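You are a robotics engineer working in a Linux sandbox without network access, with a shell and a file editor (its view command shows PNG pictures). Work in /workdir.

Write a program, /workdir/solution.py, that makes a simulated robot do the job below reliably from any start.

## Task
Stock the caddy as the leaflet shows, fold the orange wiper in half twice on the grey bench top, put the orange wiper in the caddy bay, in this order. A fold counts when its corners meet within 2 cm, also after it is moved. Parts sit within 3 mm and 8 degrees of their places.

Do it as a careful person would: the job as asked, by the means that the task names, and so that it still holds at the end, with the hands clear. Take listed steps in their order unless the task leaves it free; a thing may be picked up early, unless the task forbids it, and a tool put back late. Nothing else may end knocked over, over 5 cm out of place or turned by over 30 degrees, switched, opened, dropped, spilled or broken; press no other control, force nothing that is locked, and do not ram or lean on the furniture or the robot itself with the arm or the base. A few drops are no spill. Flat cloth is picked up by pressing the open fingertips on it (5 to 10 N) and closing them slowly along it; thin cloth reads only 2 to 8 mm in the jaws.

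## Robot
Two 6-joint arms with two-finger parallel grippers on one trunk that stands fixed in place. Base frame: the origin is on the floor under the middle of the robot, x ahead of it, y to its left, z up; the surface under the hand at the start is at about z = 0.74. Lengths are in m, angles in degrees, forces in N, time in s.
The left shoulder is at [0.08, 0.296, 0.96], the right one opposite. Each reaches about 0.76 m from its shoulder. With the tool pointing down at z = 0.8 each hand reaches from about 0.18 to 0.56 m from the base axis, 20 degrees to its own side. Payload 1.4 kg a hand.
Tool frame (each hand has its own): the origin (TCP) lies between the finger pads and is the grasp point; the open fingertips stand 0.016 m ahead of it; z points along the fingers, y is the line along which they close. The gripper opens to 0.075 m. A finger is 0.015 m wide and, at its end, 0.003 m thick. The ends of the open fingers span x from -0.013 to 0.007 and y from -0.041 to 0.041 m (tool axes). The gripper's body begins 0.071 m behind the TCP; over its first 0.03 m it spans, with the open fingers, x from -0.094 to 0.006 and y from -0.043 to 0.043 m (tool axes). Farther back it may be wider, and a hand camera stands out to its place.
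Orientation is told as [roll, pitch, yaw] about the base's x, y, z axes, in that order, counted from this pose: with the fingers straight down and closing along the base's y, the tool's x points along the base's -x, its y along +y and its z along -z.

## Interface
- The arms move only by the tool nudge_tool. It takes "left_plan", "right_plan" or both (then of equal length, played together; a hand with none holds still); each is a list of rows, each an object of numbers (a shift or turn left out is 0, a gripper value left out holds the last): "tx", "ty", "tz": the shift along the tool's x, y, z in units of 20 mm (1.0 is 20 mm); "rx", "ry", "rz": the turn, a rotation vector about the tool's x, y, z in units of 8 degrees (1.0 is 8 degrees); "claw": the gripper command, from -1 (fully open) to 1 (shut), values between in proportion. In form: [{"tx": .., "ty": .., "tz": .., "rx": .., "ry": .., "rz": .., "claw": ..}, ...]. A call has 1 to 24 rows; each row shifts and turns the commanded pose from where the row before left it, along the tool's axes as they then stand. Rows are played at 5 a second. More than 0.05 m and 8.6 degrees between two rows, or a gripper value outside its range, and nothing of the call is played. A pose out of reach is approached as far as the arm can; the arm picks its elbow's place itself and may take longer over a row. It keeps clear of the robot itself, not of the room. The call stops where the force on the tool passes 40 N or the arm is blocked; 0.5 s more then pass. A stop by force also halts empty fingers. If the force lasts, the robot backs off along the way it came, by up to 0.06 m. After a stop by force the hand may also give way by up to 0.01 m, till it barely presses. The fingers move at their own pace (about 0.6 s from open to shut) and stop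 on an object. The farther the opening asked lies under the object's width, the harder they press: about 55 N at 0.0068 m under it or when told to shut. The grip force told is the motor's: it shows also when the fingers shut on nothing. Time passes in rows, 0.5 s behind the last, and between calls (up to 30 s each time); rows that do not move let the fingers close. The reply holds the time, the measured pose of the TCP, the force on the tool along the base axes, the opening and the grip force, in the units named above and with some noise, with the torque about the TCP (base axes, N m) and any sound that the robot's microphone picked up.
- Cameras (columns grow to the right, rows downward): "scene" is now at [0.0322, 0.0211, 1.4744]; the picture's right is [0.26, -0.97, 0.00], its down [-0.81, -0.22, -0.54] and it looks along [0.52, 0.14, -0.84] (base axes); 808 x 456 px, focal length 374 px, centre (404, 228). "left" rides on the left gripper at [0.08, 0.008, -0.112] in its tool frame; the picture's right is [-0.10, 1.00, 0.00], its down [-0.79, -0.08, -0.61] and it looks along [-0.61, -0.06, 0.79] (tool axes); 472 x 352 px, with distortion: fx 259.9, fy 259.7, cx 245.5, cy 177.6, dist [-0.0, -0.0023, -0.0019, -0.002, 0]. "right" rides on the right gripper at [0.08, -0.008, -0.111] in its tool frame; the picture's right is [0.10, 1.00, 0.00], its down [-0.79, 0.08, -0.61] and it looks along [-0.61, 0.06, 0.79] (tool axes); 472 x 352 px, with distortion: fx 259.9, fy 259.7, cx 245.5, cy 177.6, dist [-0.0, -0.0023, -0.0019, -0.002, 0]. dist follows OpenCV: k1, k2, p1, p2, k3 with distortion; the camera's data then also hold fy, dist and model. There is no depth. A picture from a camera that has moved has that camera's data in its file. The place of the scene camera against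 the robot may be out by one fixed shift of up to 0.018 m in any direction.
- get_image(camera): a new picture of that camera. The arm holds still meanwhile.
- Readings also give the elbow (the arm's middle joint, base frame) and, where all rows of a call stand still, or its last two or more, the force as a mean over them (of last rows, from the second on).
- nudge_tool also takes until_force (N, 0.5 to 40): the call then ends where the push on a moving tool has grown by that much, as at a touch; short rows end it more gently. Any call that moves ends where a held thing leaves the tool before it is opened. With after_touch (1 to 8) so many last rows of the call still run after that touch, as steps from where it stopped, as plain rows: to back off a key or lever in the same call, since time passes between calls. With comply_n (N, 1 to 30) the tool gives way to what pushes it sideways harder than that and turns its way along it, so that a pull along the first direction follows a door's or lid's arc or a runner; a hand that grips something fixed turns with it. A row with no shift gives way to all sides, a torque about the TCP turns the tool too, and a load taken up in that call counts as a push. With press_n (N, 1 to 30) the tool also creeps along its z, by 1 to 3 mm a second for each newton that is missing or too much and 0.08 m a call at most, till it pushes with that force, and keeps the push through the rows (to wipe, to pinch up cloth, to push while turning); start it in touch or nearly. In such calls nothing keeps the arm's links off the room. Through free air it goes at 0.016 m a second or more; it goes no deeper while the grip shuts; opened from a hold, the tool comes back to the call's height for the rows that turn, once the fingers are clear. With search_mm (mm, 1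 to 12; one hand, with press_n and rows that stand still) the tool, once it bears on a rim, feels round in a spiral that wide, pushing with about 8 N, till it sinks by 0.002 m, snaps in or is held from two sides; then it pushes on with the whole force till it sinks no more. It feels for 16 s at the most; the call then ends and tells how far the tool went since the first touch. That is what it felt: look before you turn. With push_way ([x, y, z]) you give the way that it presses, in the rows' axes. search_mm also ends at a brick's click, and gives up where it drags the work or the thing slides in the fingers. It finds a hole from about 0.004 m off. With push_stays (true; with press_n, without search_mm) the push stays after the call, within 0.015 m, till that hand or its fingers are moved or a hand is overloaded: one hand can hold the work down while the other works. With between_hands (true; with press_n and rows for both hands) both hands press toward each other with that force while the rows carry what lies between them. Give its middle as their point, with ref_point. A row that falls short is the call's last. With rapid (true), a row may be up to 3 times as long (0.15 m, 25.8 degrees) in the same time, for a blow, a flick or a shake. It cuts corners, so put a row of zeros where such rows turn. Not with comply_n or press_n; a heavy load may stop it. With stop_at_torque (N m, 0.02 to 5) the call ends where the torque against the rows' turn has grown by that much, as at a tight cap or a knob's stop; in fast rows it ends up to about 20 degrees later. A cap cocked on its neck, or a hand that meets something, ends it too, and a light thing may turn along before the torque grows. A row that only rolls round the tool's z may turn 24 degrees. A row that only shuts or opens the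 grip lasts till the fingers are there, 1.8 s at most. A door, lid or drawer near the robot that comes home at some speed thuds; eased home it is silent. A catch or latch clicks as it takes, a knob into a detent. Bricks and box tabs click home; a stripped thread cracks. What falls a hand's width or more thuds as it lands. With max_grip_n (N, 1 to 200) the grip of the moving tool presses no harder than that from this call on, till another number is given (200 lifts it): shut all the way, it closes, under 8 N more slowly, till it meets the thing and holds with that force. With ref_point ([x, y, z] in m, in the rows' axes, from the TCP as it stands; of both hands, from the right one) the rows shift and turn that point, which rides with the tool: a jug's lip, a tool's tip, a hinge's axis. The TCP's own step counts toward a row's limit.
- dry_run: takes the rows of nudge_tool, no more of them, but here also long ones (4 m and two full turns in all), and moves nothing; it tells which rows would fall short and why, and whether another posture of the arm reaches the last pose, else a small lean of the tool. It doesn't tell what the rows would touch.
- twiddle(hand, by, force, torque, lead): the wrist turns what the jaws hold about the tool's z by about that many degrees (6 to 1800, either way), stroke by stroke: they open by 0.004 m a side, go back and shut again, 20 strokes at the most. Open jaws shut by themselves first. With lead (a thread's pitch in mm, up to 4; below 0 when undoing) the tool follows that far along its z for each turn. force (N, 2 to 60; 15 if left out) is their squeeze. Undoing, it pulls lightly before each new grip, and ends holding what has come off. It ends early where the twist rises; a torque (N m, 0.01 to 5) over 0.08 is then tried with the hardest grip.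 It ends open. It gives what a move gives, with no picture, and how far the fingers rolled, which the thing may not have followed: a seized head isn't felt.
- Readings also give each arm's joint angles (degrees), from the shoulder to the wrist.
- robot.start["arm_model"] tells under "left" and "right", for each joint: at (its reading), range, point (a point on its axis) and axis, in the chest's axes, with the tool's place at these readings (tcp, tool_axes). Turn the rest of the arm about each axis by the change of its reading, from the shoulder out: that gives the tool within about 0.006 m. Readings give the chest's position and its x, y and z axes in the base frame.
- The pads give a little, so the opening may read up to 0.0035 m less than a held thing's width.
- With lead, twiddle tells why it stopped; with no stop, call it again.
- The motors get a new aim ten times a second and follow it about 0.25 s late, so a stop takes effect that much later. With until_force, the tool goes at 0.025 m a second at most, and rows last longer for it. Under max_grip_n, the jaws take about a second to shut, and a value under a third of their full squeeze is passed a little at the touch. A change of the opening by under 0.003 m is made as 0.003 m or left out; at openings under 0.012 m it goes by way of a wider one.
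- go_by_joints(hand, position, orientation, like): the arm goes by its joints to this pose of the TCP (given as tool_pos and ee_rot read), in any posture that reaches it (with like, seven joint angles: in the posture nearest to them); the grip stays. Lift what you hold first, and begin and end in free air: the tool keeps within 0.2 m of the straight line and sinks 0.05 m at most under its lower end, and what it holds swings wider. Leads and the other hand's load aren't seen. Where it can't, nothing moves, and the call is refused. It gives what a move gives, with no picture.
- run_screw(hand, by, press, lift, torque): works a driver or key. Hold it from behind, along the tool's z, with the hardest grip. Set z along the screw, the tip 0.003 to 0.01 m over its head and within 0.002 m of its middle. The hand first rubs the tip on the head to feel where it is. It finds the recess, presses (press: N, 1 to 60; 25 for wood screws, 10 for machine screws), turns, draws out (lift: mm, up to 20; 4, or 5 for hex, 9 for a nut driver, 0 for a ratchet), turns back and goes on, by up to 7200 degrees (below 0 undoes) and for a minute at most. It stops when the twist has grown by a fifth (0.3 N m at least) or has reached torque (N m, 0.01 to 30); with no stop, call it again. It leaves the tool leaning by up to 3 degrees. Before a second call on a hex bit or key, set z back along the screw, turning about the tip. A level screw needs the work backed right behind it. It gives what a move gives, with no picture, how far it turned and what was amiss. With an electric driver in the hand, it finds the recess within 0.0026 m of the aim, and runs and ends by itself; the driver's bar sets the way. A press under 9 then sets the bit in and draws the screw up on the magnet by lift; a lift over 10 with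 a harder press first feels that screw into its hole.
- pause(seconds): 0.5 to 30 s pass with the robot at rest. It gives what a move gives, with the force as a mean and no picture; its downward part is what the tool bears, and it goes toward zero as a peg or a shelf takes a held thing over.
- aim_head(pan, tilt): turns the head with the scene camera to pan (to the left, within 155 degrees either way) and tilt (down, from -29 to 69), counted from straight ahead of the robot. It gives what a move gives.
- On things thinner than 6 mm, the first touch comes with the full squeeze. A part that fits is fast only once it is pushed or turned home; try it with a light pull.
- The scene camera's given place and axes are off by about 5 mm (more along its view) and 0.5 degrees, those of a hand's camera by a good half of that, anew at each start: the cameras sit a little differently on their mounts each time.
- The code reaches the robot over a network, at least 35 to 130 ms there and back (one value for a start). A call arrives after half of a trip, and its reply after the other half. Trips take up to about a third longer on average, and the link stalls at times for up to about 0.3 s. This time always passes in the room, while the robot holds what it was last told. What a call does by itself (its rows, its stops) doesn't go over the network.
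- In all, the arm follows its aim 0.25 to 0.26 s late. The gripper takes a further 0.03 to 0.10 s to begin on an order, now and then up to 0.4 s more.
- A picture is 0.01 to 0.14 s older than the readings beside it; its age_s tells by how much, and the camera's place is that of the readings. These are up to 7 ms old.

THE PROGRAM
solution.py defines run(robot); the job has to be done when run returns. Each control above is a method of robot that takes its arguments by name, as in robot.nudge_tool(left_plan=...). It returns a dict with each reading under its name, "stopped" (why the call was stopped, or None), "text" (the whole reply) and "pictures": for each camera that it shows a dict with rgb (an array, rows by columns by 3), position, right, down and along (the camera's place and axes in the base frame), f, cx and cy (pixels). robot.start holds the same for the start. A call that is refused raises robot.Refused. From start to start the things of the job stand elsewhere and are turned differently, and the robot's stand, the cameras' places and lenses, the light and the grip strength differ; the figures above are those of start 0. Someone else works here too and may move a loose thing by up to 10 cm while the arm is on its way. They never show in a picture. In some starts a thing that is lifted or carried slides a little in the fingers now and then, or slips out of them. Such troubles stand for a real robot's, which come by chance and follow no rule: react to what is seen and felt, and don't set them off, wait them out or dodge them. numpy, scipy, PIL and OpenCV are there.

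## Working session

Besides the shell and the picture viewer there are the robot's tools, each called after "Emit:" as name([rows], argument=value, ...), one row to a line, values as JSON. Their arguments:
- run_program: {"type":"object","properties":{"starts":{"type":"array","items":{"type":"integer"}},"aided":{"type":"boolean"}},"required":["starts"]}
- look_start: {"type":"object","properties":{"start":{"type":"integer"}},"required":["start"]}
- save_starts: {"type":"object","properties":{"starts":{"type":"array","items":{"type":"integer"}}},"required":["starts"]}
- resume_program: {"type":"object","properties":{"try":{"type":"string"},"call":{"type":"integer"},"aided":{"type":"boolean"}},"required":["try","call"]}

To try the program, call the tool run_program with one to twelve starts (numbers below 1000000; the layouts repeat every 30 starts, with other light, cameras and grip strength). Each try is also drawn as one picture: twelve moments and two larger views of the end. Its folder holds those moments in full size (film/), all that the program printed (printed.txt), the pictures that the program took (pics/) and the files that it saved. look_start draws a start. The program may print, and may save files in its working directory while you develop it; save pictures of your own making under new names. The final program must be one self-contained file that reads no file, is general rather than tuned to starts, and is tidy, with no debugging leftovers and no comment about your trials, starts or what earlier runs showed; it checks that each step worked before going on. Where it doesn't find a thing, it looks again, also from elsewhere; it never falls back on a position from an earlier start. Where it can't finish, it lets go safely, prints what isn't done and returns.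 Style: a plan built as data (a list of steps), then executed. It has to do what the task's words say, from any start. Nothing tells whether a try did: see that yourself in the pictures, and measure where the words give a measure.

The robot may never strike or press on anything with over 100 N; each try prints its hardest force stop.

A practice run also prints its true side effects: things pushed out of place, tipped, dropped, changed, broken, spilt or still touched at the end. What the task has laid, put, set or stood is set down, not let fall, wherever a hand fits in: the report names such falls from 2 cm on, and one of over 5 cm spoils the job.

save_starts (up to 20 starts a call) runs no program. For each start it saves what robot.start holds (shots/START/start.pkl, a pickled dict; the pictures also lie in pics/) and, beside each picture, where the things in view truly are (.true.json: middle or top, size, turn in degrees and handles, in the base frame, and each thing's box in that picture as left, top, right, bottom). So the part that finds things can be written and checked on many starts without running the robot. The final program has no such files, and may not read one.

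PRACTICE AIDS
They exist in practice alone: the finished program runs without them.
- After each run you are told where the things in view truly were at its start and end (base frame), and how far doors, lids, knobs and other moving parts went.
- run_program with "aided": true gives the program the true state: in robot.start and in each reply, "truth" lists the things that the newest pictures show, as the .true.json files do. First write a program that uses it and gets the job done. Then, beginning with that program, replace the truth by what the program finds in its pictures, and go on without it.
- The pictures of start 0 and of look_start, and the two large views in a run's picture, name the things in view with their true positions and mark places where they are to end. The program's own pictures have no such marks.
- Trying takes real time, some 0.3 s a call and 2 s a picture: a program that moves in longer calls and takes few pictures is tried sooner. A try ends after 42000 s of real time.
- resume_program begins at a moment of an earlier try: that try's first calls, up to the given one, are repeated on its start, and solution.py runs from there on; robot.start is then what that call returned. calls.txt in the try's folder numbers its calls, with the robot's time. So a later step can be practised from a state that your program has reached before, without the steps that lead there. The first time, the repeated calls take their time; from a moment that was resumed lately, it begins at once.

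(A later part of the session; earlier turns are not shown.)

```bash
cd /workdir/dev; python3 - <<'E'
p='src/66_folding.py'; s=open(p).read()
a=s.index('def edge_gathers'); 
s=s[:a]+'''def edge_gathers(hem, corner, plies):
    """Pinches that take all plies near a corner of an edge: one fingertip pins them, the other sweeps along the bench."""
    opening, inside = GATHER_DEPTH[plies] + 0.008, SIDE[corner] * hem.along
    place = at_height(hem.beside(corner, plies) + (opening / 2 - 0.008) * hem.inward, BENCH_Z + 0.0015)
    drift, weight = (0 * UP, 6.0) if plies == 1 else (hem.inward * opening / 2, 4.0)
    return [Pinch(place + extra * inside, hem.inward, opening, drift, facing * inside, rise=0.0016 * plies - 0.0008, weight=weight)
            for facing, extra in ((1, 0), (-1, 0.015))]


def hem_holds(room, hem, plies, facing=0 * UP, most_lean=55):
    """Holds for both hands on a near edge, or None; facing, if given, tells which way round both have to stand."""
    if hem is None or min(corner[0] for corner in hem.corners.values()) < room.front + 0.008:
        return None
    holds, cost = best_holds(room, {hand: [replace(pinch, most_lean=most_lean) for pinch in edge_gathers(hem, hand, plies)
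                                           if pinch.facing @ facing >= 0] for hand in SIDE})
    dbg('chosen', cost, holds and [(round(h.heading), h.lean) for h in holds.values()])  #dbg
    return holds if cost < 40 else None


def lies_flat(room, outline):
    """Whether the cloth lies open and square, where upright hands can take its near hem."""
    near = near_hem(outline)
    return bool(outline.area > 0.88 * WIPER_SIDE**2 and smooth_hem(outline, 0, 0.07, 0.014) and hem_holds(room, near, 1, most_lean=5)
                and abs(near.along[0]) < 0.2)


def lies_as(room, outline, across, ahead, plies):
    """Whether the folded cloth has these sizes, with a near edge that both hands can take."""
    near = Hem.toward(outline, 180)
    return bool(outline.misfit(across, ahead) < 0.022 and abs(near.length - across) < 0.03 and hem_holds(room, near, plies))


def lies_halved(room, outline):
    return lies_as(room, outline, WIPER_SIDE, HALF_SIDE, 2)


def lies_lengthwise(room, outline):
    return lies_as(room, outline, HALF_SIDE, WIPER_SIDE, 2)


def lies_quartered(room, outline):
    return lies_as(room, outline, HALF_SIDE, HALF_SIDE, 4)


def lies_in_bay(room, outline):
    offsets = carry(np.linalg.inv(room.caddy), outline.points) - BAY_MIDDLE
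    return outline.misfit(HALF_SIDE, HALF_SIDE) < 0.025 and np.abs(offsets[:, :2]).max() < BAY_HALF + 0.008


def corner_offsets(outline, hem, corner, depth):
    """How far inward of a hem's expected corner its edge and, for a depth, its side show; None for what is hidden."""
    offsets = (outline.points[outline.sure] - hem.corners[corner]) @ np.c_[hem.inward, SIDE[corner] * hem.along]
    found = [None, None]
    for axis, last in enumerate((0.075, depth)):
        run = offsets[:, 1 - axis] - (found[0] or 0)
        near = (np.abs(offsets[:, axis]) < 0.025) & (run > 0.006) & (run < last)
        if near.sum() > 10:
            found[axis] = np.median(offsets[near, axis])
    dbg('edge off', corner, found)  #dbg
    return found


def take_hem(rig, room, hem, holds):
    """Gather a near edge where a look from close by shows it; tells the holds and how far right of its middle they keep it taut."""
    if holds is None:
        raise Trouble("the hands cannot take the wiper where it lies")
    hover_over(rig, room, holds, 0.04)
    for hand in SIDE:
        across, along = corner_offsets(Outline(rig.look(hand), holds[hand].pinch.place), hem, hand, 0.045)
        if across is None:
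            raise Trouble("the wiper is not where it was")
        holds = {**holds, hand: holds[hand].moved(pose_of(across * hem.inward + (along or 0) * SIDE[hand] * hem.along))}
    holds = close_on(rig, holds)
    return holds, {hand: (hold.pinch.at(0) - hem.middle) @ hem.along - SIDE[hand] * TAUT for hand, hold in holds.items()}


def hinged(along):
    """The stiffness of hands that turn most easily about an edge."""
    return np.r_[6 - 5.5 * along[:2] ** 2, 3]


def draw_out(rig, room, hem, holds, plies, corner, heading, toward):
    """Hang the cloth from a near edge and lay it out toward a heading, so that the edge runs from a corner along another."""
    holds, reaches = take_hem(rig, room, hem, holds)
    along, way, turn = level(heading), level(toward), turn_about_z(wrapped(heading - heading_of(hem.along)))
    axes = {hand: hold.moved(turn).axes for hand, hold in holds.items()}
    ends = {hand: corner + (hem.length / 2 + reach) * along - GATHER_DEPTH[plies] * way for hand, reach in reaches.items()}
    length, stations = (0.275, SHORT_WAY) if plies == 1 else (0.135, [(0.95, 1.3)] + SHORT_WAY[1:])
    tracks = {hand: track_to(end + 0.008 * UP, toward, length, stations) for hand, end in ends.items()}
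    carry_wiper(rig, room, {hand: track[0] for hand, track in tracks.items()}, axes, stiffness=hinged(unit(hem.along + along)))
    rig.look('scene'); FE('hanging')  #dbg
    lead_wiper(rig, room, {hand: track[1:] for hand, track in tracks.items()}, axes, stiffness=hinged(along))
    poses = {hand: at_tip(end + 0.002 * (plies - 2) * UP, rig.arms[hand].pose[:3, :3] if plies > 1 else axes[hand]) for hand, end in ends.items()}
    weights, openings = dict.fromkeys(SIDE, 3.0), line(0.003, 0.04, 8)
    touch_down(rig, poses, weights)
    [rig.look(hand) for hand in SIDE]; FE('down')  #dbg
    rig.press({hand: [shifted(rig.arms[hand].pose, each / 2 * way) for each in openings] for hand in SIDE},
              {hand: [2 * way - weights[hand] * UP] * len(openings) for hand in SIDE}, dict.fromkeys(SIDE, openings))
    lift_off(rig, weights, 0.04)


def draw_back(rig, room, near, holds):
    draw_out(rig, room, near, holds, 1, working_corner(room) + [0.006, 0.015, 0], -92, 178)


def flip(rig, room, aims, axes, goal):
    """Lead held cloth over toward aims, find the goal edge from close by, and let the cloth fall onto it."""
    starts = tips(rig)
    tracks = {hand: np.array([at_height(starts[hand] + share * (aim - starts[hand]), aim[2] + up) for share, up in FLIP]) for hand, aim in aims.items()}
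    lead_wiper(rig, room, {hand: track[:-3] for hand, track in tracks.items()}, axes, step=0.02, rest=2)
    asides = []
    for hand in SIDE:
        across, along = corner_offsets(Outline(rig.look(hand), aims[hand]), goal, other(hand), 0.03)
        tracks[hand] += (across or 0) * goal.inward
        asides += [] if along is None else [-SIDE[hand] * along]
    tracks = {hand: track + np.mean(asides or 0) * goal.along for hand, track in tracks.items()}
    lead_wiper(rig, room, {hand: track[-3:] for hand, track in tracks.items()}, {hand: rig.arms[hand].pose[:3, :3] for hand in SIDE}, step=0.02)
    rig.settle({hand: at_tip(track[-1], rig.arms[hand].pose[:3, :3]) for hand, track in tracks.items()}, within=0.003, tries=1)
    dbg('aims', {hand: track[-1] for hand, track in tracks.items()}, tips(rig, aims)); [rig.look(hand) for hand in SIDE]; FE('down')  #dbg
    openings = line(0.003, 0.045, 6)
    rig.press({hand: [shifted(rig.arms[hand].pose, -each / 2 * goal.inward) for each in openings] for hand in SIDE}, {},
              dict.fromkeys(SIDE, openings), rest=2)
    rig.shift(dict.fromkeys(SIDE, 0.05 * UP), step=0.012)


def fold_over(rig, room, near, far, holds, plies):
    """Take the near edge, draw the cloth back until its far edge is in reach, and bring the near one over."""
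    holds, reaches = take_hem(rig, room, near, holds)
    axes = {hand: hold.axes for hand, hold in holds.items()}
    aside = max(far.corners["right"][1] - working_corner(room)[1] + 0.012, 0) * -far.along
    back = near.middle + (near.middle[0] - 0.255) * far.inward + aside + 0.09 * UP
    lead_wiper(rig, room, {hand: line(tip + 0.03 * UP, back - reaches[hand] * far.along, 4) for hand, tip in tips(rig).items()}, axes)
    drag = max((np.mean(list(tips(rig).values()), 0) - far.middle) @ far.inward + GATHER_DEPTH[plies] - 0.274, 0)
    far = Hem({corner: point + drag * far.inward + aside for corner, point in far.corners.items()})
    rig.look('scene'); dbg('# back', far.corners, tips(rig)); W('back')  #dbg
    aims = {hand: far.middle - reach * far.along + SHORT[plies] * far.inward + 0.004 * (plies - 1) * UP for hand, reach in reaches.items()}
    flip(rig, room, aims, {**axes, "left": tool_axes(holds["left"].heading, max(holds["left"].lean, 25))}, far)


def fold_first(rig, room, outline):
    near = near_hem(outline)
    fold_over(rig, room, near, smooth_hem(outline, 0, 0.07, 0.014), hem_holds(room, near, 1, most_lean=5), 1)


def turn_strip(rig, room, outline):
    """Lift the doubled cloth by its crease and lay it down with an end toward the robot."""
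    crease = Hem.toward(outline, 180)
    draw_out(rig, room, crease, hem_holds(room, crease, 2, level(-90)), 2, working_corner(room) + [0.015, 0, 0], -4, 86)


def fold_second(rig, room, outline):
    near = Hem.toward(outline, 180)
    fold_over(rig, room, near, Hem.toward(outline, 0), hem_holds(room, near, 2), 2)


def stow_wiper(rig, room, outline):
    crease, heading = Hem.toward(outline, 180), heading_of(room.caddy[:3, 0])
    corner = at_height(carry(room.caddy, BAY_MIDDLE + [-0.072, crease.length / 2, 0]), BAY_Z + 0.002)
    draw_out(rig, room, crease, hem_holds(room, crease, 4), 4, corner, heading - 90, heading + 180)
'''
s=s.replace("TAUT, SHORT = 0.002, 0.024","TAUT, SHORT = 0.002, {1: 0.024, 2: 0.026}")
import re
s=re.sub(r"# The ways of the two folds.*?\n\n\n",'''# The way of a fold: the share of the distance gone, and the height.
FLIP = [(0.17, 0.085), (0.36, 0.07), (0.55, 0.056), (0.72, 0.047), (0.88, 0.034), (0.96, 0.022), (1, 0.008)]


''',s,flags=re.S,count=1)
s=s.replace('''    @property
    def along(self):''','''    @property
    def length(self):
        return np.linalg.norm(self.corners["right"] - self.corners["left"])

    @property
    def along(self):''')
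s=s.replace("abs(np.linalg.norm(left.point - right.point) - WIPER_SIDE), left.blunt","abs(hem.length - WIPER_SIDE), left.blunt")
open(p,'w').write(s)
p='src/64_spreading.py'; s=open(p).read()
s=s.replace("hem_holds(room, near, [squaring(room, near)])","hem_holds(room, near, 1)")
open(p,'w').write(s)
E
sed -i "s/('fold2',fold_second,lies_quartered),('even',straighten,lies_quartered)/('turn',turn_strip,lies_lengthwise),('fold2',fold_second,lies_quartered)/; s/if name=='fold1': SE/if name in('fold1','turn'): SE/" loop.py
python3 - <<'E'
s=open('/workdir/dev/RR.sh').read()
s=s.replace("'even':str(round(1e3*float(e[3])))","'turn':'/'.join(str(round(1e3*float(v))) for v in e[2].split())")
open('/workdir/dev/RR.sh','w').write(s)
E
python3 build.py dev >/dev/null; cat > t_f.py <<'E'
from mock import *
from rooms import *
quiet(())
lib.FE=lambda *a:None
def fake(rig,holds):
    for h,hold in holds.items(): rig.put(h,shifted(hold.pose(0),0.025*UP))
    return holds
lib.close_on=fake; lib.Outline=lambda *a:None; lib.corner_offsets=lambda *a:(0,0)
class O:
    def __init__(s,x0,x1,y0,y1): s.frame=np.array([[x0,y0,WIPER_Z],[x1,y0,WIPER_Z],[x1,y1,WIPER_Z],[x0,y1,WIPER_Z]])
for n in (25,2,5,10,6):
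    room=room_of(n,True); wc=working_corner(room); print('==',n,wc,room.caddy[:2,3]); y=wc[1]
    for f,o in ((turn_strip,O(.36,.506,y-.29,y)),(fold_second,O(wc[0]+.015,wc[0]+.307,y-.156,y-.01)),(stow_wiper,O(.36,.506,y-.156,y-.01))):
        rig=MockRig()
        try: f(rig,room,o); print(f.__name__,[desc(a.pose) for a in rig.arms.values()],end=' '); report(rig,room,0)
        except Trouble as e: print(f.__name__,'TROUBLE',e)
E
python3 t_f.py
```

```text
== 25 [ 0.275 -0.085  0.742] [0.348 0.055]
turn_strip ['tip[ 0.3  -0.09  0.78] hd-1 tilt31>-80', 'tip[ 0.56 -0.11  0.78] hd-5 tilt14>45'] rows 79 worst spare,clear,gap [0.0075 0.0171 0.0367]
fold_second ['tip[ 0.5 -0.1  0.8] hd-128 tilt25>-85', 'tip[ 0.5  -0.24  0.8 ] hd90 tilt40>90'] rows 57 worst spare,clear,gap [0.0115 0.0162 0.0404]
stow_wiper ['tip[0.24 0.12 0.79] hd-90 tilt35>-90', 'tip[ 0.24 -0.01  0.79] hd90 tilt30>90'] rows 74 worst spare,clear,gap [0.099  0.0115 0.0404]
== 2 [ 0.275 -0.085  0.742] [0.448 0.055]
turn_strip ['tip[ 0.3  -0.09  0.78] hd-1 tilt31>-80', 'tip[ 0.56 -0.11  0.78] hd-5 tilt14>45'] rows 79 worst spare,clear,gap [0.0075 0.0171 0.0367]
fold_second ['tip[ 0.5 -0.1  0.8] hd-90 tilt35>-90', 'tip[ 0.5  -0.24  0.8 ] hd90 tilt30>90'] 52 tip[ 0.5  -0.1   0.81] hd-90 tilt36>-89 sp0.003 cl0.048|tip[ 0.5  -0.24  0.81] hd90 tilt30>89 sp0.088 cl0.112 gap0.045
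rows 53 worst spare,clear,gap [0.0032 0.005  0.0404]
stow_wiper ['tip[0.34 0.12 0.79] hd-90 tilt35>-90', 'tip[ 0.34 -0.01  0.79] hd90 tilt30>90'] rows 74 worst spare,clear,gap [0.0208 0.0116 0.0404]
== 5 [0.275 0.    0.742] [0.448 0.205]
turn_strip ['tip[ 0.3  -0.01  0.78] hd-4 tilt20>-90', 'tip[ 0.56 -0.03  0.78] hd-6 tilt32>72'] rows 78 worst spare,clear,gap [0.012  0.0281 0.0386]
fold_second ['tip[ 0.5  -0.02  0.8 ] hd-97 tilt36>-76', 'tip[ 0.5  -0.15  0.8 ] hd90 tilt30>90'] 48 tip[ 0.5  -0.02  0.76] hd-97 tilt37>-76 sp0.089 cl0.000|tip[ 0.5  -0.15  0.76] hd90 tilt30>89 sp0.094 cl0.062 gap0.046
rows 54 worst spare,clear,gap [0.0788 0.0003 0.0403]
stow_wiper ['tip[0.34 0.27 0.79] hd-90 tilt35>-90', 'tip[0.34 0.14 0.79] hd90 tilt30>90'] rows 74 worst spare,clear,gap [0.0399 0.0113 0.0403]
== 10 [ 0.323 -0.085  0.742] [0.498 0.055]
turn_strip ['tip[ 0.34 -0.09  0.78] hd-1 tilt31>-80', 'tip[ 0.61 -0.11  0.78] hd-6 tilt22>27'] rows 81 worst spare,clear,gap [0.0053 0.0174 0.0348]
fold_second ['tip[ 0.5 -0.1  0.8] hd-90 tilt35>-90', 'tip[ 0.5  -0.24  0.8 ] hd90 tilt30>90'] 54 tip[ 0.5 -0.1  0.8] hd-90 tilt36>-89 sp0.005 cl0.061|tip[ 0.5  -0.24  0.8 ] hd90 tilt30>89 sp0.090 cl0.102 gap0.045
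rows 56 worst spare,clear,gap [0.0032 0.0384 0.0404]
stow_wiper ['tip[0.39 0.12 0.79] hd-90 tilt35>-90', 'tip[ 0.39 -0.01  0.79] hd90 tilt30>90'] rows 74 worst spare,clear,gap [0.0145 0.0121 0.0404]
== 6 [0.323 0.    0.742] [0.498 0.155]
turn_strip ['tip[ 0.34 -0.01  0.78] hd-4 tilt20>-90', 'tip[ 0.61 -0.03  0.78] hd-9 tilt36>56'] rows 78 worst spare,clear,gap [0.008  0.0358 0.0493]
fold_second ['tip[ 0.5  -0.02  0.8 ] hd-90 tilt35>-90', 'tip[ 0.5  -0.15  0.8 ] hd90 tilt30>90'] rows 56 worst spare,clear,gap [0.0452 0.0395 0.0403]
stow_wiper ['tip[0.39 0.22 0.79] hd-90 tilt35>-90', 'tip[0.39 0.09 0.79] hd90 tilt30>90'] rows 74 worst spare,clear,gap [0.0404 0.0118 0.0403]
```

```bash
cd /workdir/dev; python3 - <<'E'
p='src/66_folding.py'; s=open(p).read()
s=s.replace("working_corner(room) + [0.015, 0, 0], -4, 86)","working_corner(room) + [0.012, -0.035, 0], -8, 82)")
open(p,'w').write(s)
E
python3 build.py dev >/dev/null; sed -i 's/(fold_second,O(wc\[0\]+.015,wc\[0\]+.307,y-.156,y-.01))/(fold_second,OT(wc))/; s/^for n in/class OT:\n    def __init__(s,wc): s.frame=wc+[0.012,-0.035,0]+np.array([[0,0],[.292,0],[.292,.146],[0,.146]])@np.array([level(-8),level(-98)])\nfor n in/; s/(25,2,5,10,6)/(25,22,1,2,4,5,10,6)/' t_f.py; python3 t_f.py | grep -v stow
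```

```text
== 25 [ 0.275 -0.085  0.742] [0.348 0.055]
turn_strip ['tip[ 0.29 -0.13  0.78] hd-7 tilt31>-99', 'tip[ 0.55 -0.17  0.78] hd-8 tilt10>0'] rows 84 worst spare,clear,gap [0.0145 0.0191 0.0438]
fold_second ['tip[ 0.5  -0.16  0.8 ] hd-144 tilt44>-101', 'tip[ 0.49 -0.29  0.8 ] hd82 tilt30>82'] 52 tip[ 0.51 -0.16  0.77] hd-145 tilt45>-101 sp0.004 cl0.041|tip[ 0.49 -0.29  0.77] hd82 tilt30>81 sp0.113 cl0.071 gap0.070
54 tip[ 0.51 -0.16  0.79] hd-145 tilt45>-101 sp0.002 cl0.045|tip[ 0.49 -0.29  0.79] hd82 tilt30>81 sp0.109 cl0.091 gap0.070
56 tip[ 0.51 -0.16  0.81] hd-145 tilt45>-101 sp0.000 cl0.055|tip[ 0.49 -0.29  0.81] hd82 tilt30>81 sp0.105 cl0.111 gap0.070
rows 57 worst spare,clear,gap [0.     0.0167 0.0405]
== 22 [ 0.275 -0.085  0.742] [0.398 0.055]
turn_strip ['tip[ 0.29 -0.13  0.78] hd-7 tilt31>-99', 'tip[ 0.55 -0.17  0.78] hd-8 tilt10>0'] rows 84 worst spare,clear,gap [0.0145 0.0177 0.0438]
fold_second ['tip[ 0.5  -0.16  0.8 ] hd-75 tilt44>-58', 'tip[ 0.49 -0.29  0.8 ] hd82 tilt30>82'] 48 tip[ 0.5  -0.16  0.76] hd-75 tilt45>-58 sp0.047 cl0.002|tip[ 0.48 -0.29  0.76] hd82 tilt30>81 sp0.121 cl0.061 gap0.045
50 tip[ 0.51 -0.16  0.76] hd-75 tilt45>-58 sp0.041 cl-0.005|tip[ 0.49 -0.29  0.76] hd82 tilt30>81 sp0.114 cl0.061 gap0.045
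52 tip[ 0.51 -0.16  0.78] hd-75 tilt45>-58 sp0.040 cl-0.005|tip[ 0.49 -0.29  0.78] hd82 tilt30>81 sp0.111 cl0.081 gap0.046
54 tip[ 0.51 -0.16  0.8 ] hd-75 tilt45>-58 sp0.039 cl0.003|tip[ 0.49 -0.29  0.8 ] hd82 tilt30>81 sp0.107 cl0.101 gap0.046
rows 56 worst spare,clear,gap [ 0.0373 -0.0048  0.0405]
== 1 [ 0.275 -0.035  0.742] [0.398 0.105]
turn_strip ['tip[ 0.29 -0.08  0.78] hd-7 tilt30>-90', 'tip[ 0.55 -0.12  0.78] hd-9 tilt14>45'] rows 79 worst spare,clear,gap [0.0125 0.017  0.0365]
fold_second ['tip[ 0.5  -0.11  0.8 ] hd-75 tilt44>-58', 'tip[ 0.49 -0.24  0.8 ] hd82 tilt30>82'] 48 tip[ 0.5  -0.11  0.76] hd-75 tilt45>-58 sp0.081 cl0.001|tip[ 0.48 -0.24  0.76] hd82 tilt30>81 sp0.127 cl0.061 gap0.045
50 tip[ 0.51 -0.11  0.76] hd-75 tilt45>-58 sp0.075 cl-0.005|tip[ 0.49 -0.24  0.76] hd82 tilt30>81 sp0.120 cl0.061 gap0.045
52 tip[ 0.51 -0.11  0.78] hd-75 tilt45>-58 sp0.074 cl-0.005|tip[ 0.49 -0.24  0.78] hd82 tilt30>81 sp0.117 cl0.081 gap0.045
54 tip[ 0.51 -0.11  0.8 ] hd-75 tilt45>-58 sp0.072 cl0.003|tip[ 0.49 -0.24  0.8 ] hd82 tilt30>81 sp0.113 cl0.101 gap0.046
rows 56 worst spare,clear,gap [ 0.0705 -0.0049  0.0404]
== 2 [ 0.275 -0.085  0.742] [0.448 0.055]
turn_strip ['tip[ 0.29 -0.13  0.78] hd-7 tilt31>-99', 'tip[ 0.55 -0.17  0.78] hd-8 tilt10>0'] rows 84 worst spare,clear,gap [0.0145 0.0191 0.0438]
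fold_second ['tip[ 0.5  -0.16  0.8 ] hd-115 tilt41>-59', 'tip[ 0.49 -0.29  0.8 ] hd82 tilt30>82'] 46 tip[ 0.5  -0.16  0.76] hd-116 tilt42>-59 sp0.054 cl0.003|tip[ 0.48 -0.29  0.76] hd82 tilt30>81 sp0.121 cl0.061 gap0.040
48 tip[ 0.51 -0.16  0.76] hd-116 tilt42>-59 sp0.049 cl-0.003|tip[ 0.49 -0.29  0.76] hd82 tilt30>81 sp0.114 cl0.061 gap0.040
rows 54 worst spare,clear,gap [ 0.0266 -0.0033  0.039 ]
== 4 [ 0.275 -0.035  0.742] [0.448 0.105]
turn_strip ['tip[ 0.29 -0.08  0.78] hd-7 tilt30>-90', 'tip[ 0.55 -0.12  0.78] hd-9 tilt14>45'] rows 79 worst spare,clear,gap [0.0125 0.0197 0.0365]
fold_second ['tip[ 0.5  -0.11  0.8 ] hd-115 tilt41>-59', 'tip[ 0.49 -0.24  0.8 ] hd82 tilt30>82'] 46 tip[ 0.5  -0.11  0.76] hd-116 tilt42>-59 sp0.090 cl0.003|tip[ 0.48 -0.24  0.76] hd82 tilt30>81 sp0.127 cl0.061 gap0.040
48 tip[ 0.51 -0.11  0.76] hd-116 tilt42>-59 sp0.084 cl-0.003|tip[ 0.49 -0.24  0.76] hd82 tilt30>81 sp0.120 cl0.061 gap0.040
rows 54 worst spare,clear,gap [ 0.0583 -0.0034  0.039 ]
== 5 [0.275 0.    0.742] [0.448 0.205]
turn_strip ['tip[ 0.29 -0.04  0.78] hd-8 tilt20>-90', 'tip[ 0.55 -0.08  0.78] hd-9 tilt14>45'] rows 78 worst spare,clear,gap [0.005  0.0204 0.0343]
fold_second ['tip[ 0.5  -0.07  0.8 ] hd-98 tilt35>-98', 'tip[ 0.49 -0.2   0.8 ] hd82 tilt30>82'] 50 tip[ 0.51 -0.07  0.79] hd-98 tilt35>-97 sp0.004 cl0.048|tip[ 0.49 -0.2   0.79] hd82 tilt30>81 sp0.116 cl0.091 gap0.045
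52 tip[ 0.51 -0.07  0.81] hd-98 tilt35>-97 sp0.001 cl0.058|tip[ 0.49 -0.2   0.81] hd82 tilt30>81 sp0.112 cl0.111 gap0.045
rows 53 worst spare,clear,gap [0.0007 0.0275 0.0404]
== 10 [ 0.323 -0.085  0.742] [0.498 0.055]
turn_strip ['tip[ 0.34 -0.13  0.78] hd-4 tilt31>-80', 'tip[ 0.6  -0.17  0.78] hd-11 tilt28>45'] rows 80 worst spare,clear,gap [0.0123 0.0327 0.0636]
fold_second TROUBLE the hands cannot take the wiper where it lies
== 6 [0.323 0.    0.742] [0.498 0.155]
turn_strip ['tip[ 0.34 -0.04  0.78] hd-8 tilt20>-90', 'tip[ 0.6  -0.08  0.78] hd-12 tilt36>56'] rows 78 worst spare,clear,gap [0.0148 0.0392 0.0338]
fold_second TROUBLE the hands cannot take the wiper where it lies
```

```bash
cd /workdir/dev; python3 - <<'E'
p='src/66_folding.py'; s=open(p).read()
s=s.replace("working_corner(room) + [0.012, -0.035, 0], -8, 82)","working_corner(room) + [0.018, -0.035, 0], -3, 87)")
s=s.replace('''    back = near.middle + (near.middle[0] - 0.255) * far.inward + aside + 0.09 * UP
''','''    height, taut = DRAWN_BACK[plies]
    back = near.middle + (near.middle[0] - 0.255) * far.inward + aside + height * UP
''')
s=s.replace("@ far.inward + GATHER_DEPTH[plies] - 0.274, 0)","@ far.inward - taut, 0)")
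s=s.replace("# The way of a fold:","# Before a fold the edge is drawn back at a height; the far edge then follows at a distance.\nDRAWN_BACK = {1: (0.09, 0.252), 2: (0.135, 0.215)}\n# The way of a fold:")
open(p,'w').write(s)
E
python3 build.py dev >/dev/null; sed -i 's/wc+\[0.012,-0.035,0\]/wc+[0.018,-0.035,0]/; s/level(-8),level(-98)/level(-3),level(-93)/' t_f.py; python3 t_f.py | grep -E "==|worst|TROU" | sed 's/.*rows/rows/' | paste - - - - | cut -c1-220; ./B.sh c50t.py '2,3' 4
```

```text
== 25 [ 0.275 -0.085  0.742] [0.348 0.055]	rows 81 worst spare,clear,gap [0.0112 0.0249 0.0449]	rows 60 worst spare,clear,gap [ 0.0622 -0.0004  0.0364]	rows 74 worst spare,clear,gap [0.099  0.0115 0.0404]
== 22 [ 0.275 -0.085  0.742] [0.398 0.055]	rows 81 worst spare,clear,gap [0.0141 0.0211 0.0449]	rows 57 worst spare,clear,gap [0.0622 0.0014 0.0405]	rows 74 worst spare,clear,gap [0.061  0.0115 0.0404]
== 1 [ 0.275 -0.035  0.742] [0.398 0.105]	rows 79 worst spare,clear,gap [0.0125 0.0213 0.0363]	rows 57 worst spare,clear,gap [0.095  0.0014 0.0404]	rows 74 worst spare,clear,gap [0.0379 0.0113 0.0404]
== 2 [ 0.275 -0.085  0.742] [0.448 0.055]	rows 81 worst spare,clear,gap [0.0112 0.0253 0.0449]	rows 55 worst spare,clear,gap [0.0019 0.0133 0.0405]	rows 74 worst spare,clear,gap [0.0208 0.0116 0.0404]
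== 4 [ 0.275 -0.035  0.742] [0.448 0.105]	rows 80 worst spare,clear,gap [0.0115 0.031  0.0363]	rows 55 worst spare,clear,gap [0.0311 0.0133 0.0404]	rows 74 worst spare,clear,gap [0.0347 0.0114 0.0404]
== 5 [0.275 0.    0.742] [0.448 0.205]	rows 76 worst spare,clear,gap [0.0026 0.0328 0.0403]	rows 55 worst spare,clear,gap [0.0494 0.0288 0.0404]	rows 74 worst spare,clear,gap [0.0399 0.0113 0.0403]
== 10 [ 0.323 -0.085  0.742] [0.498 0.055]	rows 81 worst spare,clear,gap [0.009  0.0171 0.035 ]	rows 55 worst spare,clear,gap [0.0034 0.0391 0.0405]	rows 74 worst spare,clear,gap [0.0145 0.0121 0.0404]
== 6 [0.323 0.    0.742] [0.498 0.155]	rows 78 worst spare,clear,gap [0.0119 0.0364 0.049 ]	rows 55 worst spare,clear,gap [0.0506 0.0393 0.0404]	rows 74 worst spare,clear,gap [0.0404 0.0118 0.0403]
```

Emit:
resume_program(try="120_start4", call=133, aided=true)

```text
start 4: the program ran to its end; ended at 307 s after 41 calls; force stops 0; side effects: none; picture: runs/124_start4/film.png
truly, at the start (base frame, m): oil bottle middle [0.644, 0.328, 0.784], turned 156.0 degrees; spirit bottle middle [0.38, 0.391, 0.778], turned 57.0 degrees; grease pot middle [0.551, 0.257, 0.764], turned 90.0 degrees; polish bottle middle [0.31, 0.408, 0.774], turned 50.0 degrees; swab tube middle [0.603, 0.235, 0.78], turned -153.0 degrees; brass brush middle [0.478, 0.303, 0.781], turned -66.0 degrees; go gauge middle [0.411, 0.321, 0.773], turned -60.0 degrees; loupe middle [0.293, 0.254, 0.761], turned 95.0 degrees; no-go gauge middle [0.303, 0.348, 0.773], turned -78.0 degrees; bristle brush middle [0.462, 0.245, 0.781], turned -114.0 degrees; orange wiper middle [0.481, -0.258, 0.769], its own corners [[0.482, -0.264, 0.741], [0.432, -0.335, 0.745], [0.512, -0.3, 0.741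], [0.541, -0.16, 0.742]], 18% lying open; grey bench top top [0.598, -0.11, 0.74], turned -90.0 degrees; caddy bay top [0.398, 0.105, 0.744], turned -90.0 degrees; care caddy middle [0.448, 0.105, 0.752], turned -90.0 degrees
truly, at the end (base frame, m): oil bottle middle [0.644, 0.328, 0.784], turned 156.0 degrees; spirit bottle middle [0.38, 0.391, 0.778], turned 57.0 degrees; grease pot middle [0.551, 0.257, 0.764], turned 90.0 degrees; polish bottle middle [0.31, 0.408, 0.774], turned 50.0 degrees; swab tube middle [0.603, 0.235, 0.78], turned -153.0 degrees; brass brush middle [0.478, 0.303, 0.781], turned -66.0 degrees; go gauge middle [0.411, 0.321, 0.773], turned -60.0 degrees; loupe middle [0.293, 0.254, 0.761], turned 95.0 degrees; no-go gauge middle [0.303, 0.348, 0.773], turned -78.0 degrees; bristle brush middle [0.462, 0.245, 0.781], turned -114.0 degrees; orange wiper middle [0.436, -0.14, 0.743], its own corners [[0.576, -0.231, 0.741], [0.574, -0.202, 0.741], [0.282, -0.181, 0.741], [0.287, -0.209, 0.741]], 52% lying open; grey bench top top [0.598, -0.11, 0.74], turned -90.0 degrees; caddy bay top [0.398, 0.105, 0.744], turned -90.0 degrees
```

```bash
cd /workdir/dev; ./L.sh 1 'err|closed \[0|misfit|edge off|chosen|aims|back'; R=$(ls ../runs | tail -1); ls ../runs/$R | grep pkl | tr '\n' ' '
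```

```text
== 124_start4
c2 # start fold1 err [0.0081 0.0092] all 0.2885
c2 chosen 1.4085346008094044 [(-86, 5), (-86, 0)]
c4 edge off left [(0.004507363913171154), (0.002804018892091872)]
c5 edge off right [(0.0038654255660381344), (0.004466198999605007)]
c13 closed [0.0024, 0.0022]
c16 hanging fold1 err [0.0315 0.0178] all 0.2972
c23 down fold1 err [0.0348 0.0191] all 0.2953
c27 # turn fold1 err [0.0282 0.026 ] all 0.3002
c27 strip errors (along, out) [([0.577, -0.23], [5.0, 28.0, 0.0]), ([0.281, -0.212], [2.0, 26.0, 0.0])]
c27 misfit [0.3 0.158 0.2986 0.1509] 0.0032 -0.0061 0.0024
c27 chosen 3.791453855467262 [(-93, 30), (87, 30)]
c27 RESULT turn True
c27 chosen 3.791453855467262 [(-93, 30), (87, 30)]
c29 edge off left [(0.0035374584479980933), (0.007027500633078707)]
c30 edge off right [(0.0014730689254099482), (0.0054730249851489806)]
c38 closed [0.002, 0.0]
c38 TROUBLE fold2 the fingers did not catch the wiper
c41 # fold2 fold1 err [0.0291 0.0284] all 0.2982
c41 misfit [0.2985 0.1565 0.2901 0.1535] 0.0044 -0.0056 0.0023
c41 chosen 3.681540329840834 [(-96, 30), (84, 30)]
c41 RESULT fold2 False
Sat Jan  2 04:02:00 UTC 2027
s000_cal.pkl v000_scene.pkl v001_scene.pkl v002_left.pkl v003_right.pkl v004_left.pkl v005_right.pkl v006_scene.pkl v007_left.pkl v008_right.pkl v009_scene.pkl v010_left.pkl v011_right.pkl v012_left.pkl v013_right.pkl v014_scene.pkl 
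```

```bash
cd /workdir/dev; python3 full.py 4 0.85 124:1,4,5,6,7,8,9,10,11,12,13,14; grep -E "wiper (closed|# start|hanging|down)|touch" ../runs/124*/log.txt | cut -c1-260
```

```text
[222s c2 t238.2] wiper # start [[0.52, -0.355, 0.746], [0.513, -0.351, 0.745], [0.5, -0.069, 0.749], [0.504, -0.067, 0.741]] 0.5 0.759 sides [0.288 0.008 0.282 0.009]
[238s c8 t249.6] touch {'left': (array([-1.4, -1.1,  1.7]), array([-0.5, -0.9,  4.7])), 'right': (array([-1.1,  1.9,  0.4]), array([-0.8,  0.4,  7. ]))}
[253s c12 t253.1] wiper closed [[0.521, -0.355, 0.745], [0.515, -0.351, 0.746], [0.5, -0.061, 0.745], [0.508, -0.068, 0.741]] 0.42 0.76 sides [0.287 0.007 0.29  0.011]
[292s c16 t263.5] wiper hanging [[0.575, -0.274, 0.787], [0.57, -0.248, 0.804], [0.281, -0.232, 0.799], [0.282, -0.243, 0.785]] 0.15 0.933 sides [0.295 0.031 0.289 0.018]
[319s c21 t272.7] touch {'left': (array([ 3. , -1.8,  3.8]), array([-0.1,  1.9,  6.1])), 'right': (array([2.1, 1.5, 3. ]), array([ 0.2, -1.2,  5.5]))}
[321s c23 t272.7] wiper down [[0.58, -0.239, 0.741], [0.573, -0.205, 0.743], [0.286, -0.211, 0.741], [0.285, -0.23, 0.742]] 0.48 0.762 sides [0.295 0.035 0.287 0.019]
[352s c33 t293.1] touch {'left': (array([-1.2, -1.1,  1.2]), array([0.3, 1.1, 6.9])), 'right': (array([-4.4, -1.1,  0.2]), array([ 0.1, -1. ,  9.7]))}
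[363s c37 t297.0] wiper closed [[0.576, -0.231, 0.741], [0.574, -0.202, 0.741], [0.283, -0.178, 0.741], [0.305, -0.205, 0.741]] 0.5 0.767 sides [0.272 0.029 0.292 0.035]
```

View /workdir/view/v.png

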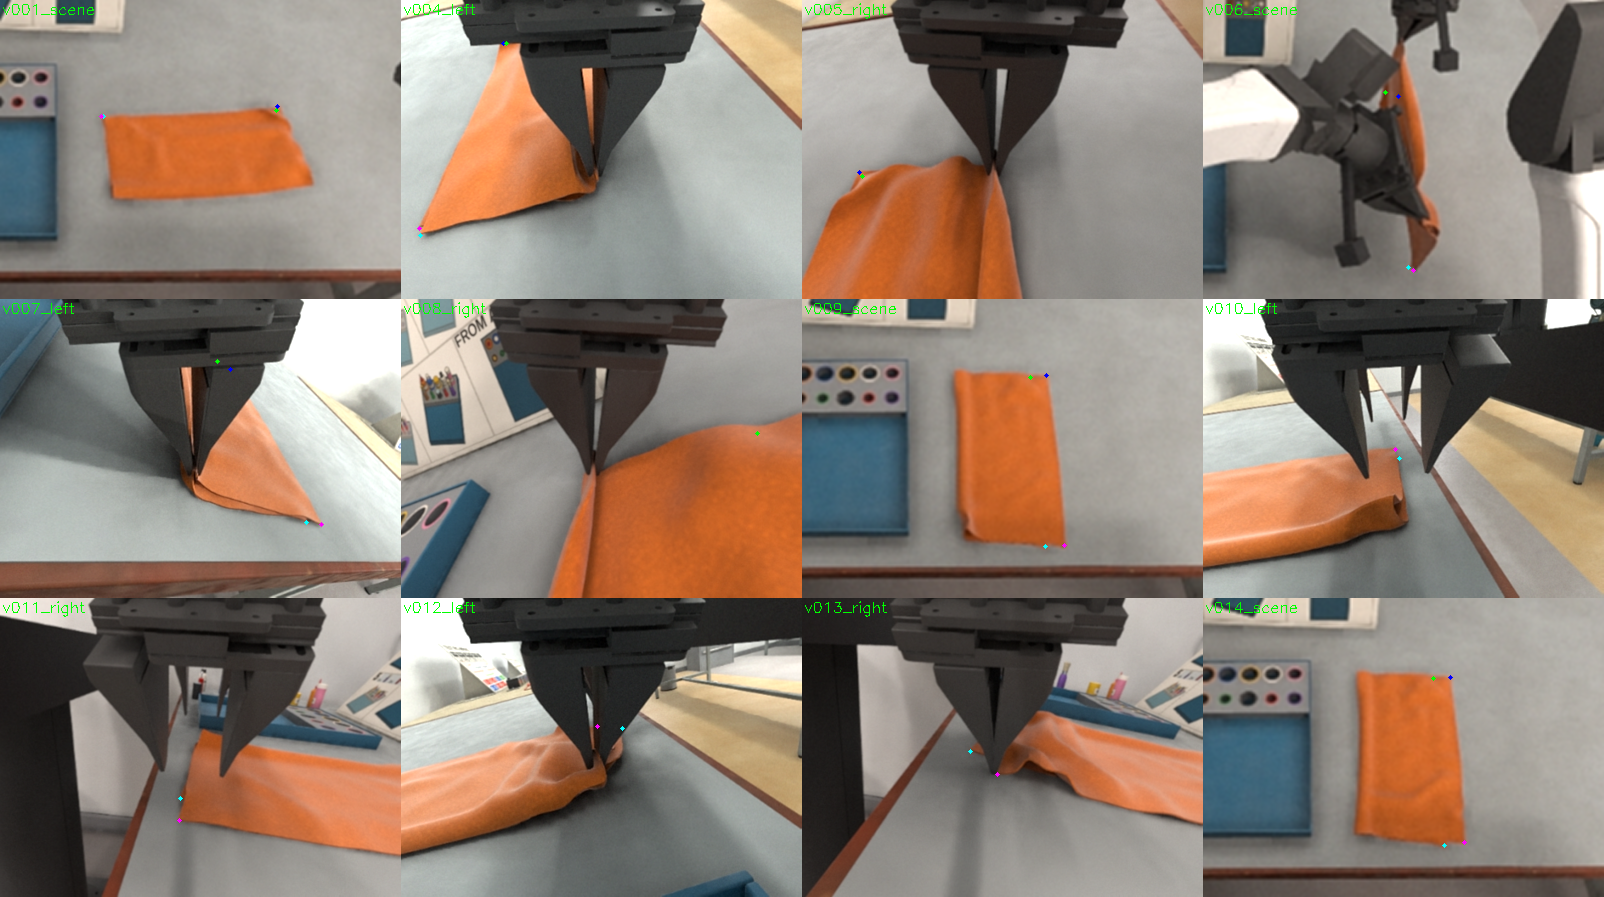

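```bash
cd /workdir/dev; python3 - <<'E'
p='src/66_folding.py'; s=open(p).read()
a=s.index('@dataclass\nclass Hem'); b=s.index('def edge_gathers')
s=s[:a]+'''@dataclass
class Hem:
    """The wiper's near or far edge, with a corner for each hand."""

    corners: dict
    far: bool = False

    @classmethod
    def of(cls, outline, far):
        return cls({hand: outline.frame[(outline.frame @ level(side * (45 if far else 135))).argmax()] for hand, side in SIDE.items()}, far)

    @property
    def middle(self):
        return np.mean(list(self.corners.values()), 0)

    @property
    def length(self):
        return np.linalg.norm(self.corners["right"] - self.corners["left"])

    @property
    def along(self):
        return unit(self.corners["right"] - self.corners["left"])

    @property
    def inward(self):
        return np.cross(UP, self.along) * (-1 if self.far else 1)

    def beside(self, corner, plies):
        """The point of the edge at which so many plies are gathered near a corner."""
        return self.corners[corner] + SIDE[corner] * CORNER_GAP[plies] * self.along


def smooth_hem(outline, far, depth, within):
    """The near or far hem, if it has its full length and the cloth lies smooth for a depth behind it."""
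    for left, right in permutations(outline.corners, 2):
        hem = Hem({"left": left.point, "right": right.point}, far)
        offsets = (outline.points[outline.sure] - hem.middle) @ np.c_[hem.along, hem.inward]
        along, inward = offsets[offsets[:, 1] < depth].T
        flaws = [abs(hem.length - WIPER_SIDE), left.blunt, right.blunt, np.abs(np.minimum(HALF_SIDE - np.abs(along), inward)).max()]
        if hem.along[1] < -0.75 and max(flaws) < 0.1: dbg('hem', far, np.round(flaws, 3), round(outline.area / WIPER_SIDE**2, 2))  #dbg
        if hem.along[1] < -0.75 and max(flaws) < within:
            return hem


def near_hem(outline, within=0.02):
    return smooth_hem(outline, False, 0.04, within)


def far_hem(outline):
    return smooth_hem(outline, True, 0.07, 0.014)


'''+s[b:]
s=s.replace("smooth_hem(outline, 0, 0.07, 0.014)","far_hem(outline)")
s=s.replace('''def lies_as(room, outline, across, ahead, plies):
    """Whether the folded cloth has these sizes, with a near edge that both hands can take."""
    near = Hem.toward(outline, 180)
    return bool(outline.misfit(across, ahead) < 0.022 and abs(near.length - across) < 0.03 and hem_holds(room, near, plies))''','''def lies_as(room, outline, across, ahead, plies):
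    """Whether the folded cloth has these sizes, with the edge that comes next where both hands can take it."""
    hem = Hem.of(outline, far=across >= ahead)
    return bool(outline.misfit(across, ahead) < 0.022 and abs(hem.length - across) < 0.03 and hem_holds(room, hem, plies))''')
s=s.replace("goal, other(hand), 0.03)","goal, hand, 0.03)").replace("[-SIDE[hand] * along]","[SIDE[hand] * along]")
s=s.replace('''max(far.corners["right"][1] - working_corner(room)[1] + 0.012, 0) * -far.along''','''max(far.corners["left"][1] - working_corner(room)[1] + 0.012, 0) * far.along''')
s=s.replace("back - reaches[hand] * far.along","back + reaches[hand] * far.along").replace("far.middle - reach * far.along","far.middle + reach * far.along")
s=s.replace("for corner, point in far.corners.items()})","for corner, point in far.corners.items()}, True)")
s=s.replace("crease = Hem.toward(outline, 180)","hem = Hem.of(outline, far=True)").replace("draw_out(rig, room, crease, hem_holds(room, crease, 2,","draw_out(rig, room, hem, hem_holds(room, hem, 2,")
s=s.replace("by its crease and lay","by its open side and lay")
s=s.replace("near = Hem.toward(outline, 180)\n    fold_over(rig, room, near, Hem.toward(outline, 0)","near = Hem.of(outline, far=False)\n    fold_over(rig, room, near, Hem.of(outline, far=True)")
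s=s.replace("crease, heading = Hem.toward(outline, 180),","hem, heading = Hem.of(outline, far=True),").replace("crease.length","hem.length").replace("draw_out(rig, room, crease, hem_holds(room, crease, 4)","draw_out(rig, room, hem, hem_holds(room, hem, 4)")
open(p,'w').write(s)
E
python3 build.py dev >/dev/null; sed -i 's/quiet(())/quiet()/; s/O(.36,.506,y-.156,y-.01)/O(.325,.47,y-.19,y-.045)/' t_f.py;  python3 t_f.py | grep -E "==|worst|TROU|chosen" | sed 's/.*rows/rows/; s/worst spare,clear,gap//; s/chosen \([0-9]*\)\.[0-9]*/\1/' | paste - - - - - - - | cut -c1-260; ./B.sh c50t.py '2,3' 4
```

```text
== 25 [ 0.275 -0.085  0.742] [0.348 0.055]	chosen 200 None	turn_strip TROUBLE the hands cannot take the wiper where it lies	5 [(-93, 35), (87, 30)]	rows 60  [ 0.0622 -0.0004  0.0364]	chosen 200 None	stow_wiper TROUBLE the hands cannot take the wiper where it l
== 22 [ 0.275 -0.085  0.742] [0.398 0.055]	chosen 200 None	turn_strip TROUBLE the hands cannot take the wiper where it lies	5 [(-93, 35), (87, 30)]	rows 57  [0.0622 0.0014 0.0405]	chosen 200 None	stow_wiper TROUBLE the hands cannot take the wiper where it lies
== 1 [ 0.275 -0.035  0.742] [0.398 0.105]	chosen 200 None	turn_strip TROUBLE the hands cannot take the wiper where it lies	4 [(-93, 35), (87, 30)]	rows 57  [0.095  0.0014 0.0404]	chosen 200 None	stow_wiper TROUBLE the hands cannot take the wiper where it lies
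== 2 [ 0.275 -0.085  0.742] [0.448 0.055]	chosen 200 None	turn_strip TROUBLE the hands cannot take the wiper where it lies	5 [(-93, 35), (87, 30)]	rows 55  [0.0019 0.0133 0.0405]	22 [(-90, 50), (90, 15)]	rows 75  [0.0164 0.0102 0.0416]
== 4 [ 0.275 -0.035  0.742] [0.448 0.105]	chosen 200 None	turn_strip TROUBLE the hands cannot take the wiper where it lies	4 [(-93, 35), (87, 30)]	rows 55  [0.0311 0.0133 0.0404]	21 [(-90, 50), (90, 15)]	rows 75  [0.0242 0.01   0.0416]
== 5 [0.275 0.    0.742] [0.448 0.205]	chosen 200 None	turn_strip TROUBLE the hands cannot take the wiper where it lies	4 [(-93, 35), (87, 30)]	rows 55  [0.0494 0.0288 0.0404]	4 [(-90, 35), (90, 30)]	rows 75  [0.0155 0.0115 0.0394]
== 10 [ 0.323 -0.085  0.742] [0.498 0.055]	5 [(-90, 45), (-90, 0)]	rows 83  [0.009  0.0158 0.0575]	5 [(-93, 35), (87, 30)]	rows 55  [0.0034 0.0391 0.0405]	20 [(-90, 50), (90, 15)]	rows 75  [0.0164 0.0107 0.0416]
== 6 [0.323 0.    0.742] [0.498 0.155]	4 [(-90, 25), (-90, 0)]	rows 82  [0.0119 0.0183 0.0428]	4 [(-93, 35), (87, 30)]	rows 55  [0.0506 0.0393 0.0404]	4 [(-90, 35), (90, 30)]	rows 74  [0.0125 0.0118 0.0394]
```

Emit:
resume_program(try="120_start4", call=133, aided=true)

```text
start 4: the program ran to its end; ended at 242 s after 5 calls; force stops 0; side effects: none; picture: runs/125_start4/film.png
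truly, at the start (base frame, m): oil bottle middle [0.644, 0.328, 0.784], turned 156.0 degrees; spirit bottle middle [0.38, 0.391, 0.778], turned 57.0 degrees; grease pot middle [0.551, 0.257, 0.764], turned 90.0 degrees; polish bottle middle [0.31, 0.408, 0.774], turned 50.0 degrees; swab tube middle [0.603, 0.235, 0.78], turned -153.0 degrees; brass brush middle [0.478, 0.303, 0.781], turned -66.0 degrees; go gauge middle [0.411, 0.321, 0.773], turned -60.0 degrees; loupe middle [0.293, 0.254, 0.761], turned 95.0 degrees; no-go gauge middle [0.303, 0.348, 0.773], turned -78.0 degrees; bristle brush middle [0.462, 0.245, 0.781], turned -114.0 degrees; orange wiper middle [0.481, -0.258, 0.769], its own corners [[0.482, -0.264, 0.741], [0.432, -0.335, 0.745], [0.512, -0.3, 0.741], [0.541, -0.16, 0.742]], 18% lying open; grey bench top top [0.598, -0.11, 0.74], turned -90.0 degrees; caddy bay top [0.398, 0.105, 0.744], turned -90.0 degrees; care caddy middle [0.448, 0.105, 0.752], turned -90.0 degrees
truly, at the end (base frame, m): oil bottle middle [0.644, 0.328, 0.784], turned 156.0 degrees; spirit bottle middle [0.38, 0.391, 0.778], turned 57.0 degrees; grease pot middle [0.551, 0.257, 0.764], turned 90.0 degrees; polish bottle middle [0.31, 0.408, 0.774], turned 50.0 degrees; swab tube middle [0.603, 0.235, 0.78], turned -153.0 degrees; brass brush middle [0.478, 0.303, 0.781], turned -66.0 degrees; go gauge middle [0.411, 0.321, 0.773], turned -60.0 degrees; loupe middle [0.293, 0.254, 0.761], turned 95.0 degrees; no-go gauge middle [0.303, 0.348, 0.773], turned -78.0 degrees; bristle brush middle [0.462, 0.245, 0.781], turned -114.0 degrees; orange wiper middle [0.441, -0.219, 0.743], its own corners [[0.52, -0.355, 0.746], [0.513, -0.351, 0.745], [0.5, -0.069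, 0.749], [0.504, -0.067, 0.741]], 50% lying open; grey bench top top [0.598, -0.11, 0.74], turned -90.0 degrees; caddy bay top [0.398, 0.105, 0.744], turned -90.0 degrees
```

```bash
cd /workdir/dev; ./L.sh 1 'err|closed \[0|misfit|edge off|chosen|aims|back'; R=$(ls ../runs | tail -1); ls ../runs/$R | grep pkl | tr '\n' ' '
```

```text
== 125_start4
c2 # start fold1 err [0.0081 0.0092] all 0.2885
c2 chosen 200 None
c2 TROUBLE turn the hands cannot take the wiper where it lies
c5 # turn fold1 err [0.0081 0.0092] all 0.2885
c5 strip errors (along, out) [([0.52, -0.355], [4.0, -7.0, 1.0]), ([0.504, -0.067], [-2.0, -4.0, -8.0])]
c5 misfit [0.1447 0.2926 0.1504 0.3075] 0.0029 -0.0072 0.0092
c5 chosen 200 None
c5 RESULT turn False
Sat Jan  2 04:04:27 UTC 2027
s000_cal.pkl v000_scene.pkl v001_scene.pkl v002_scene.pkl 
```

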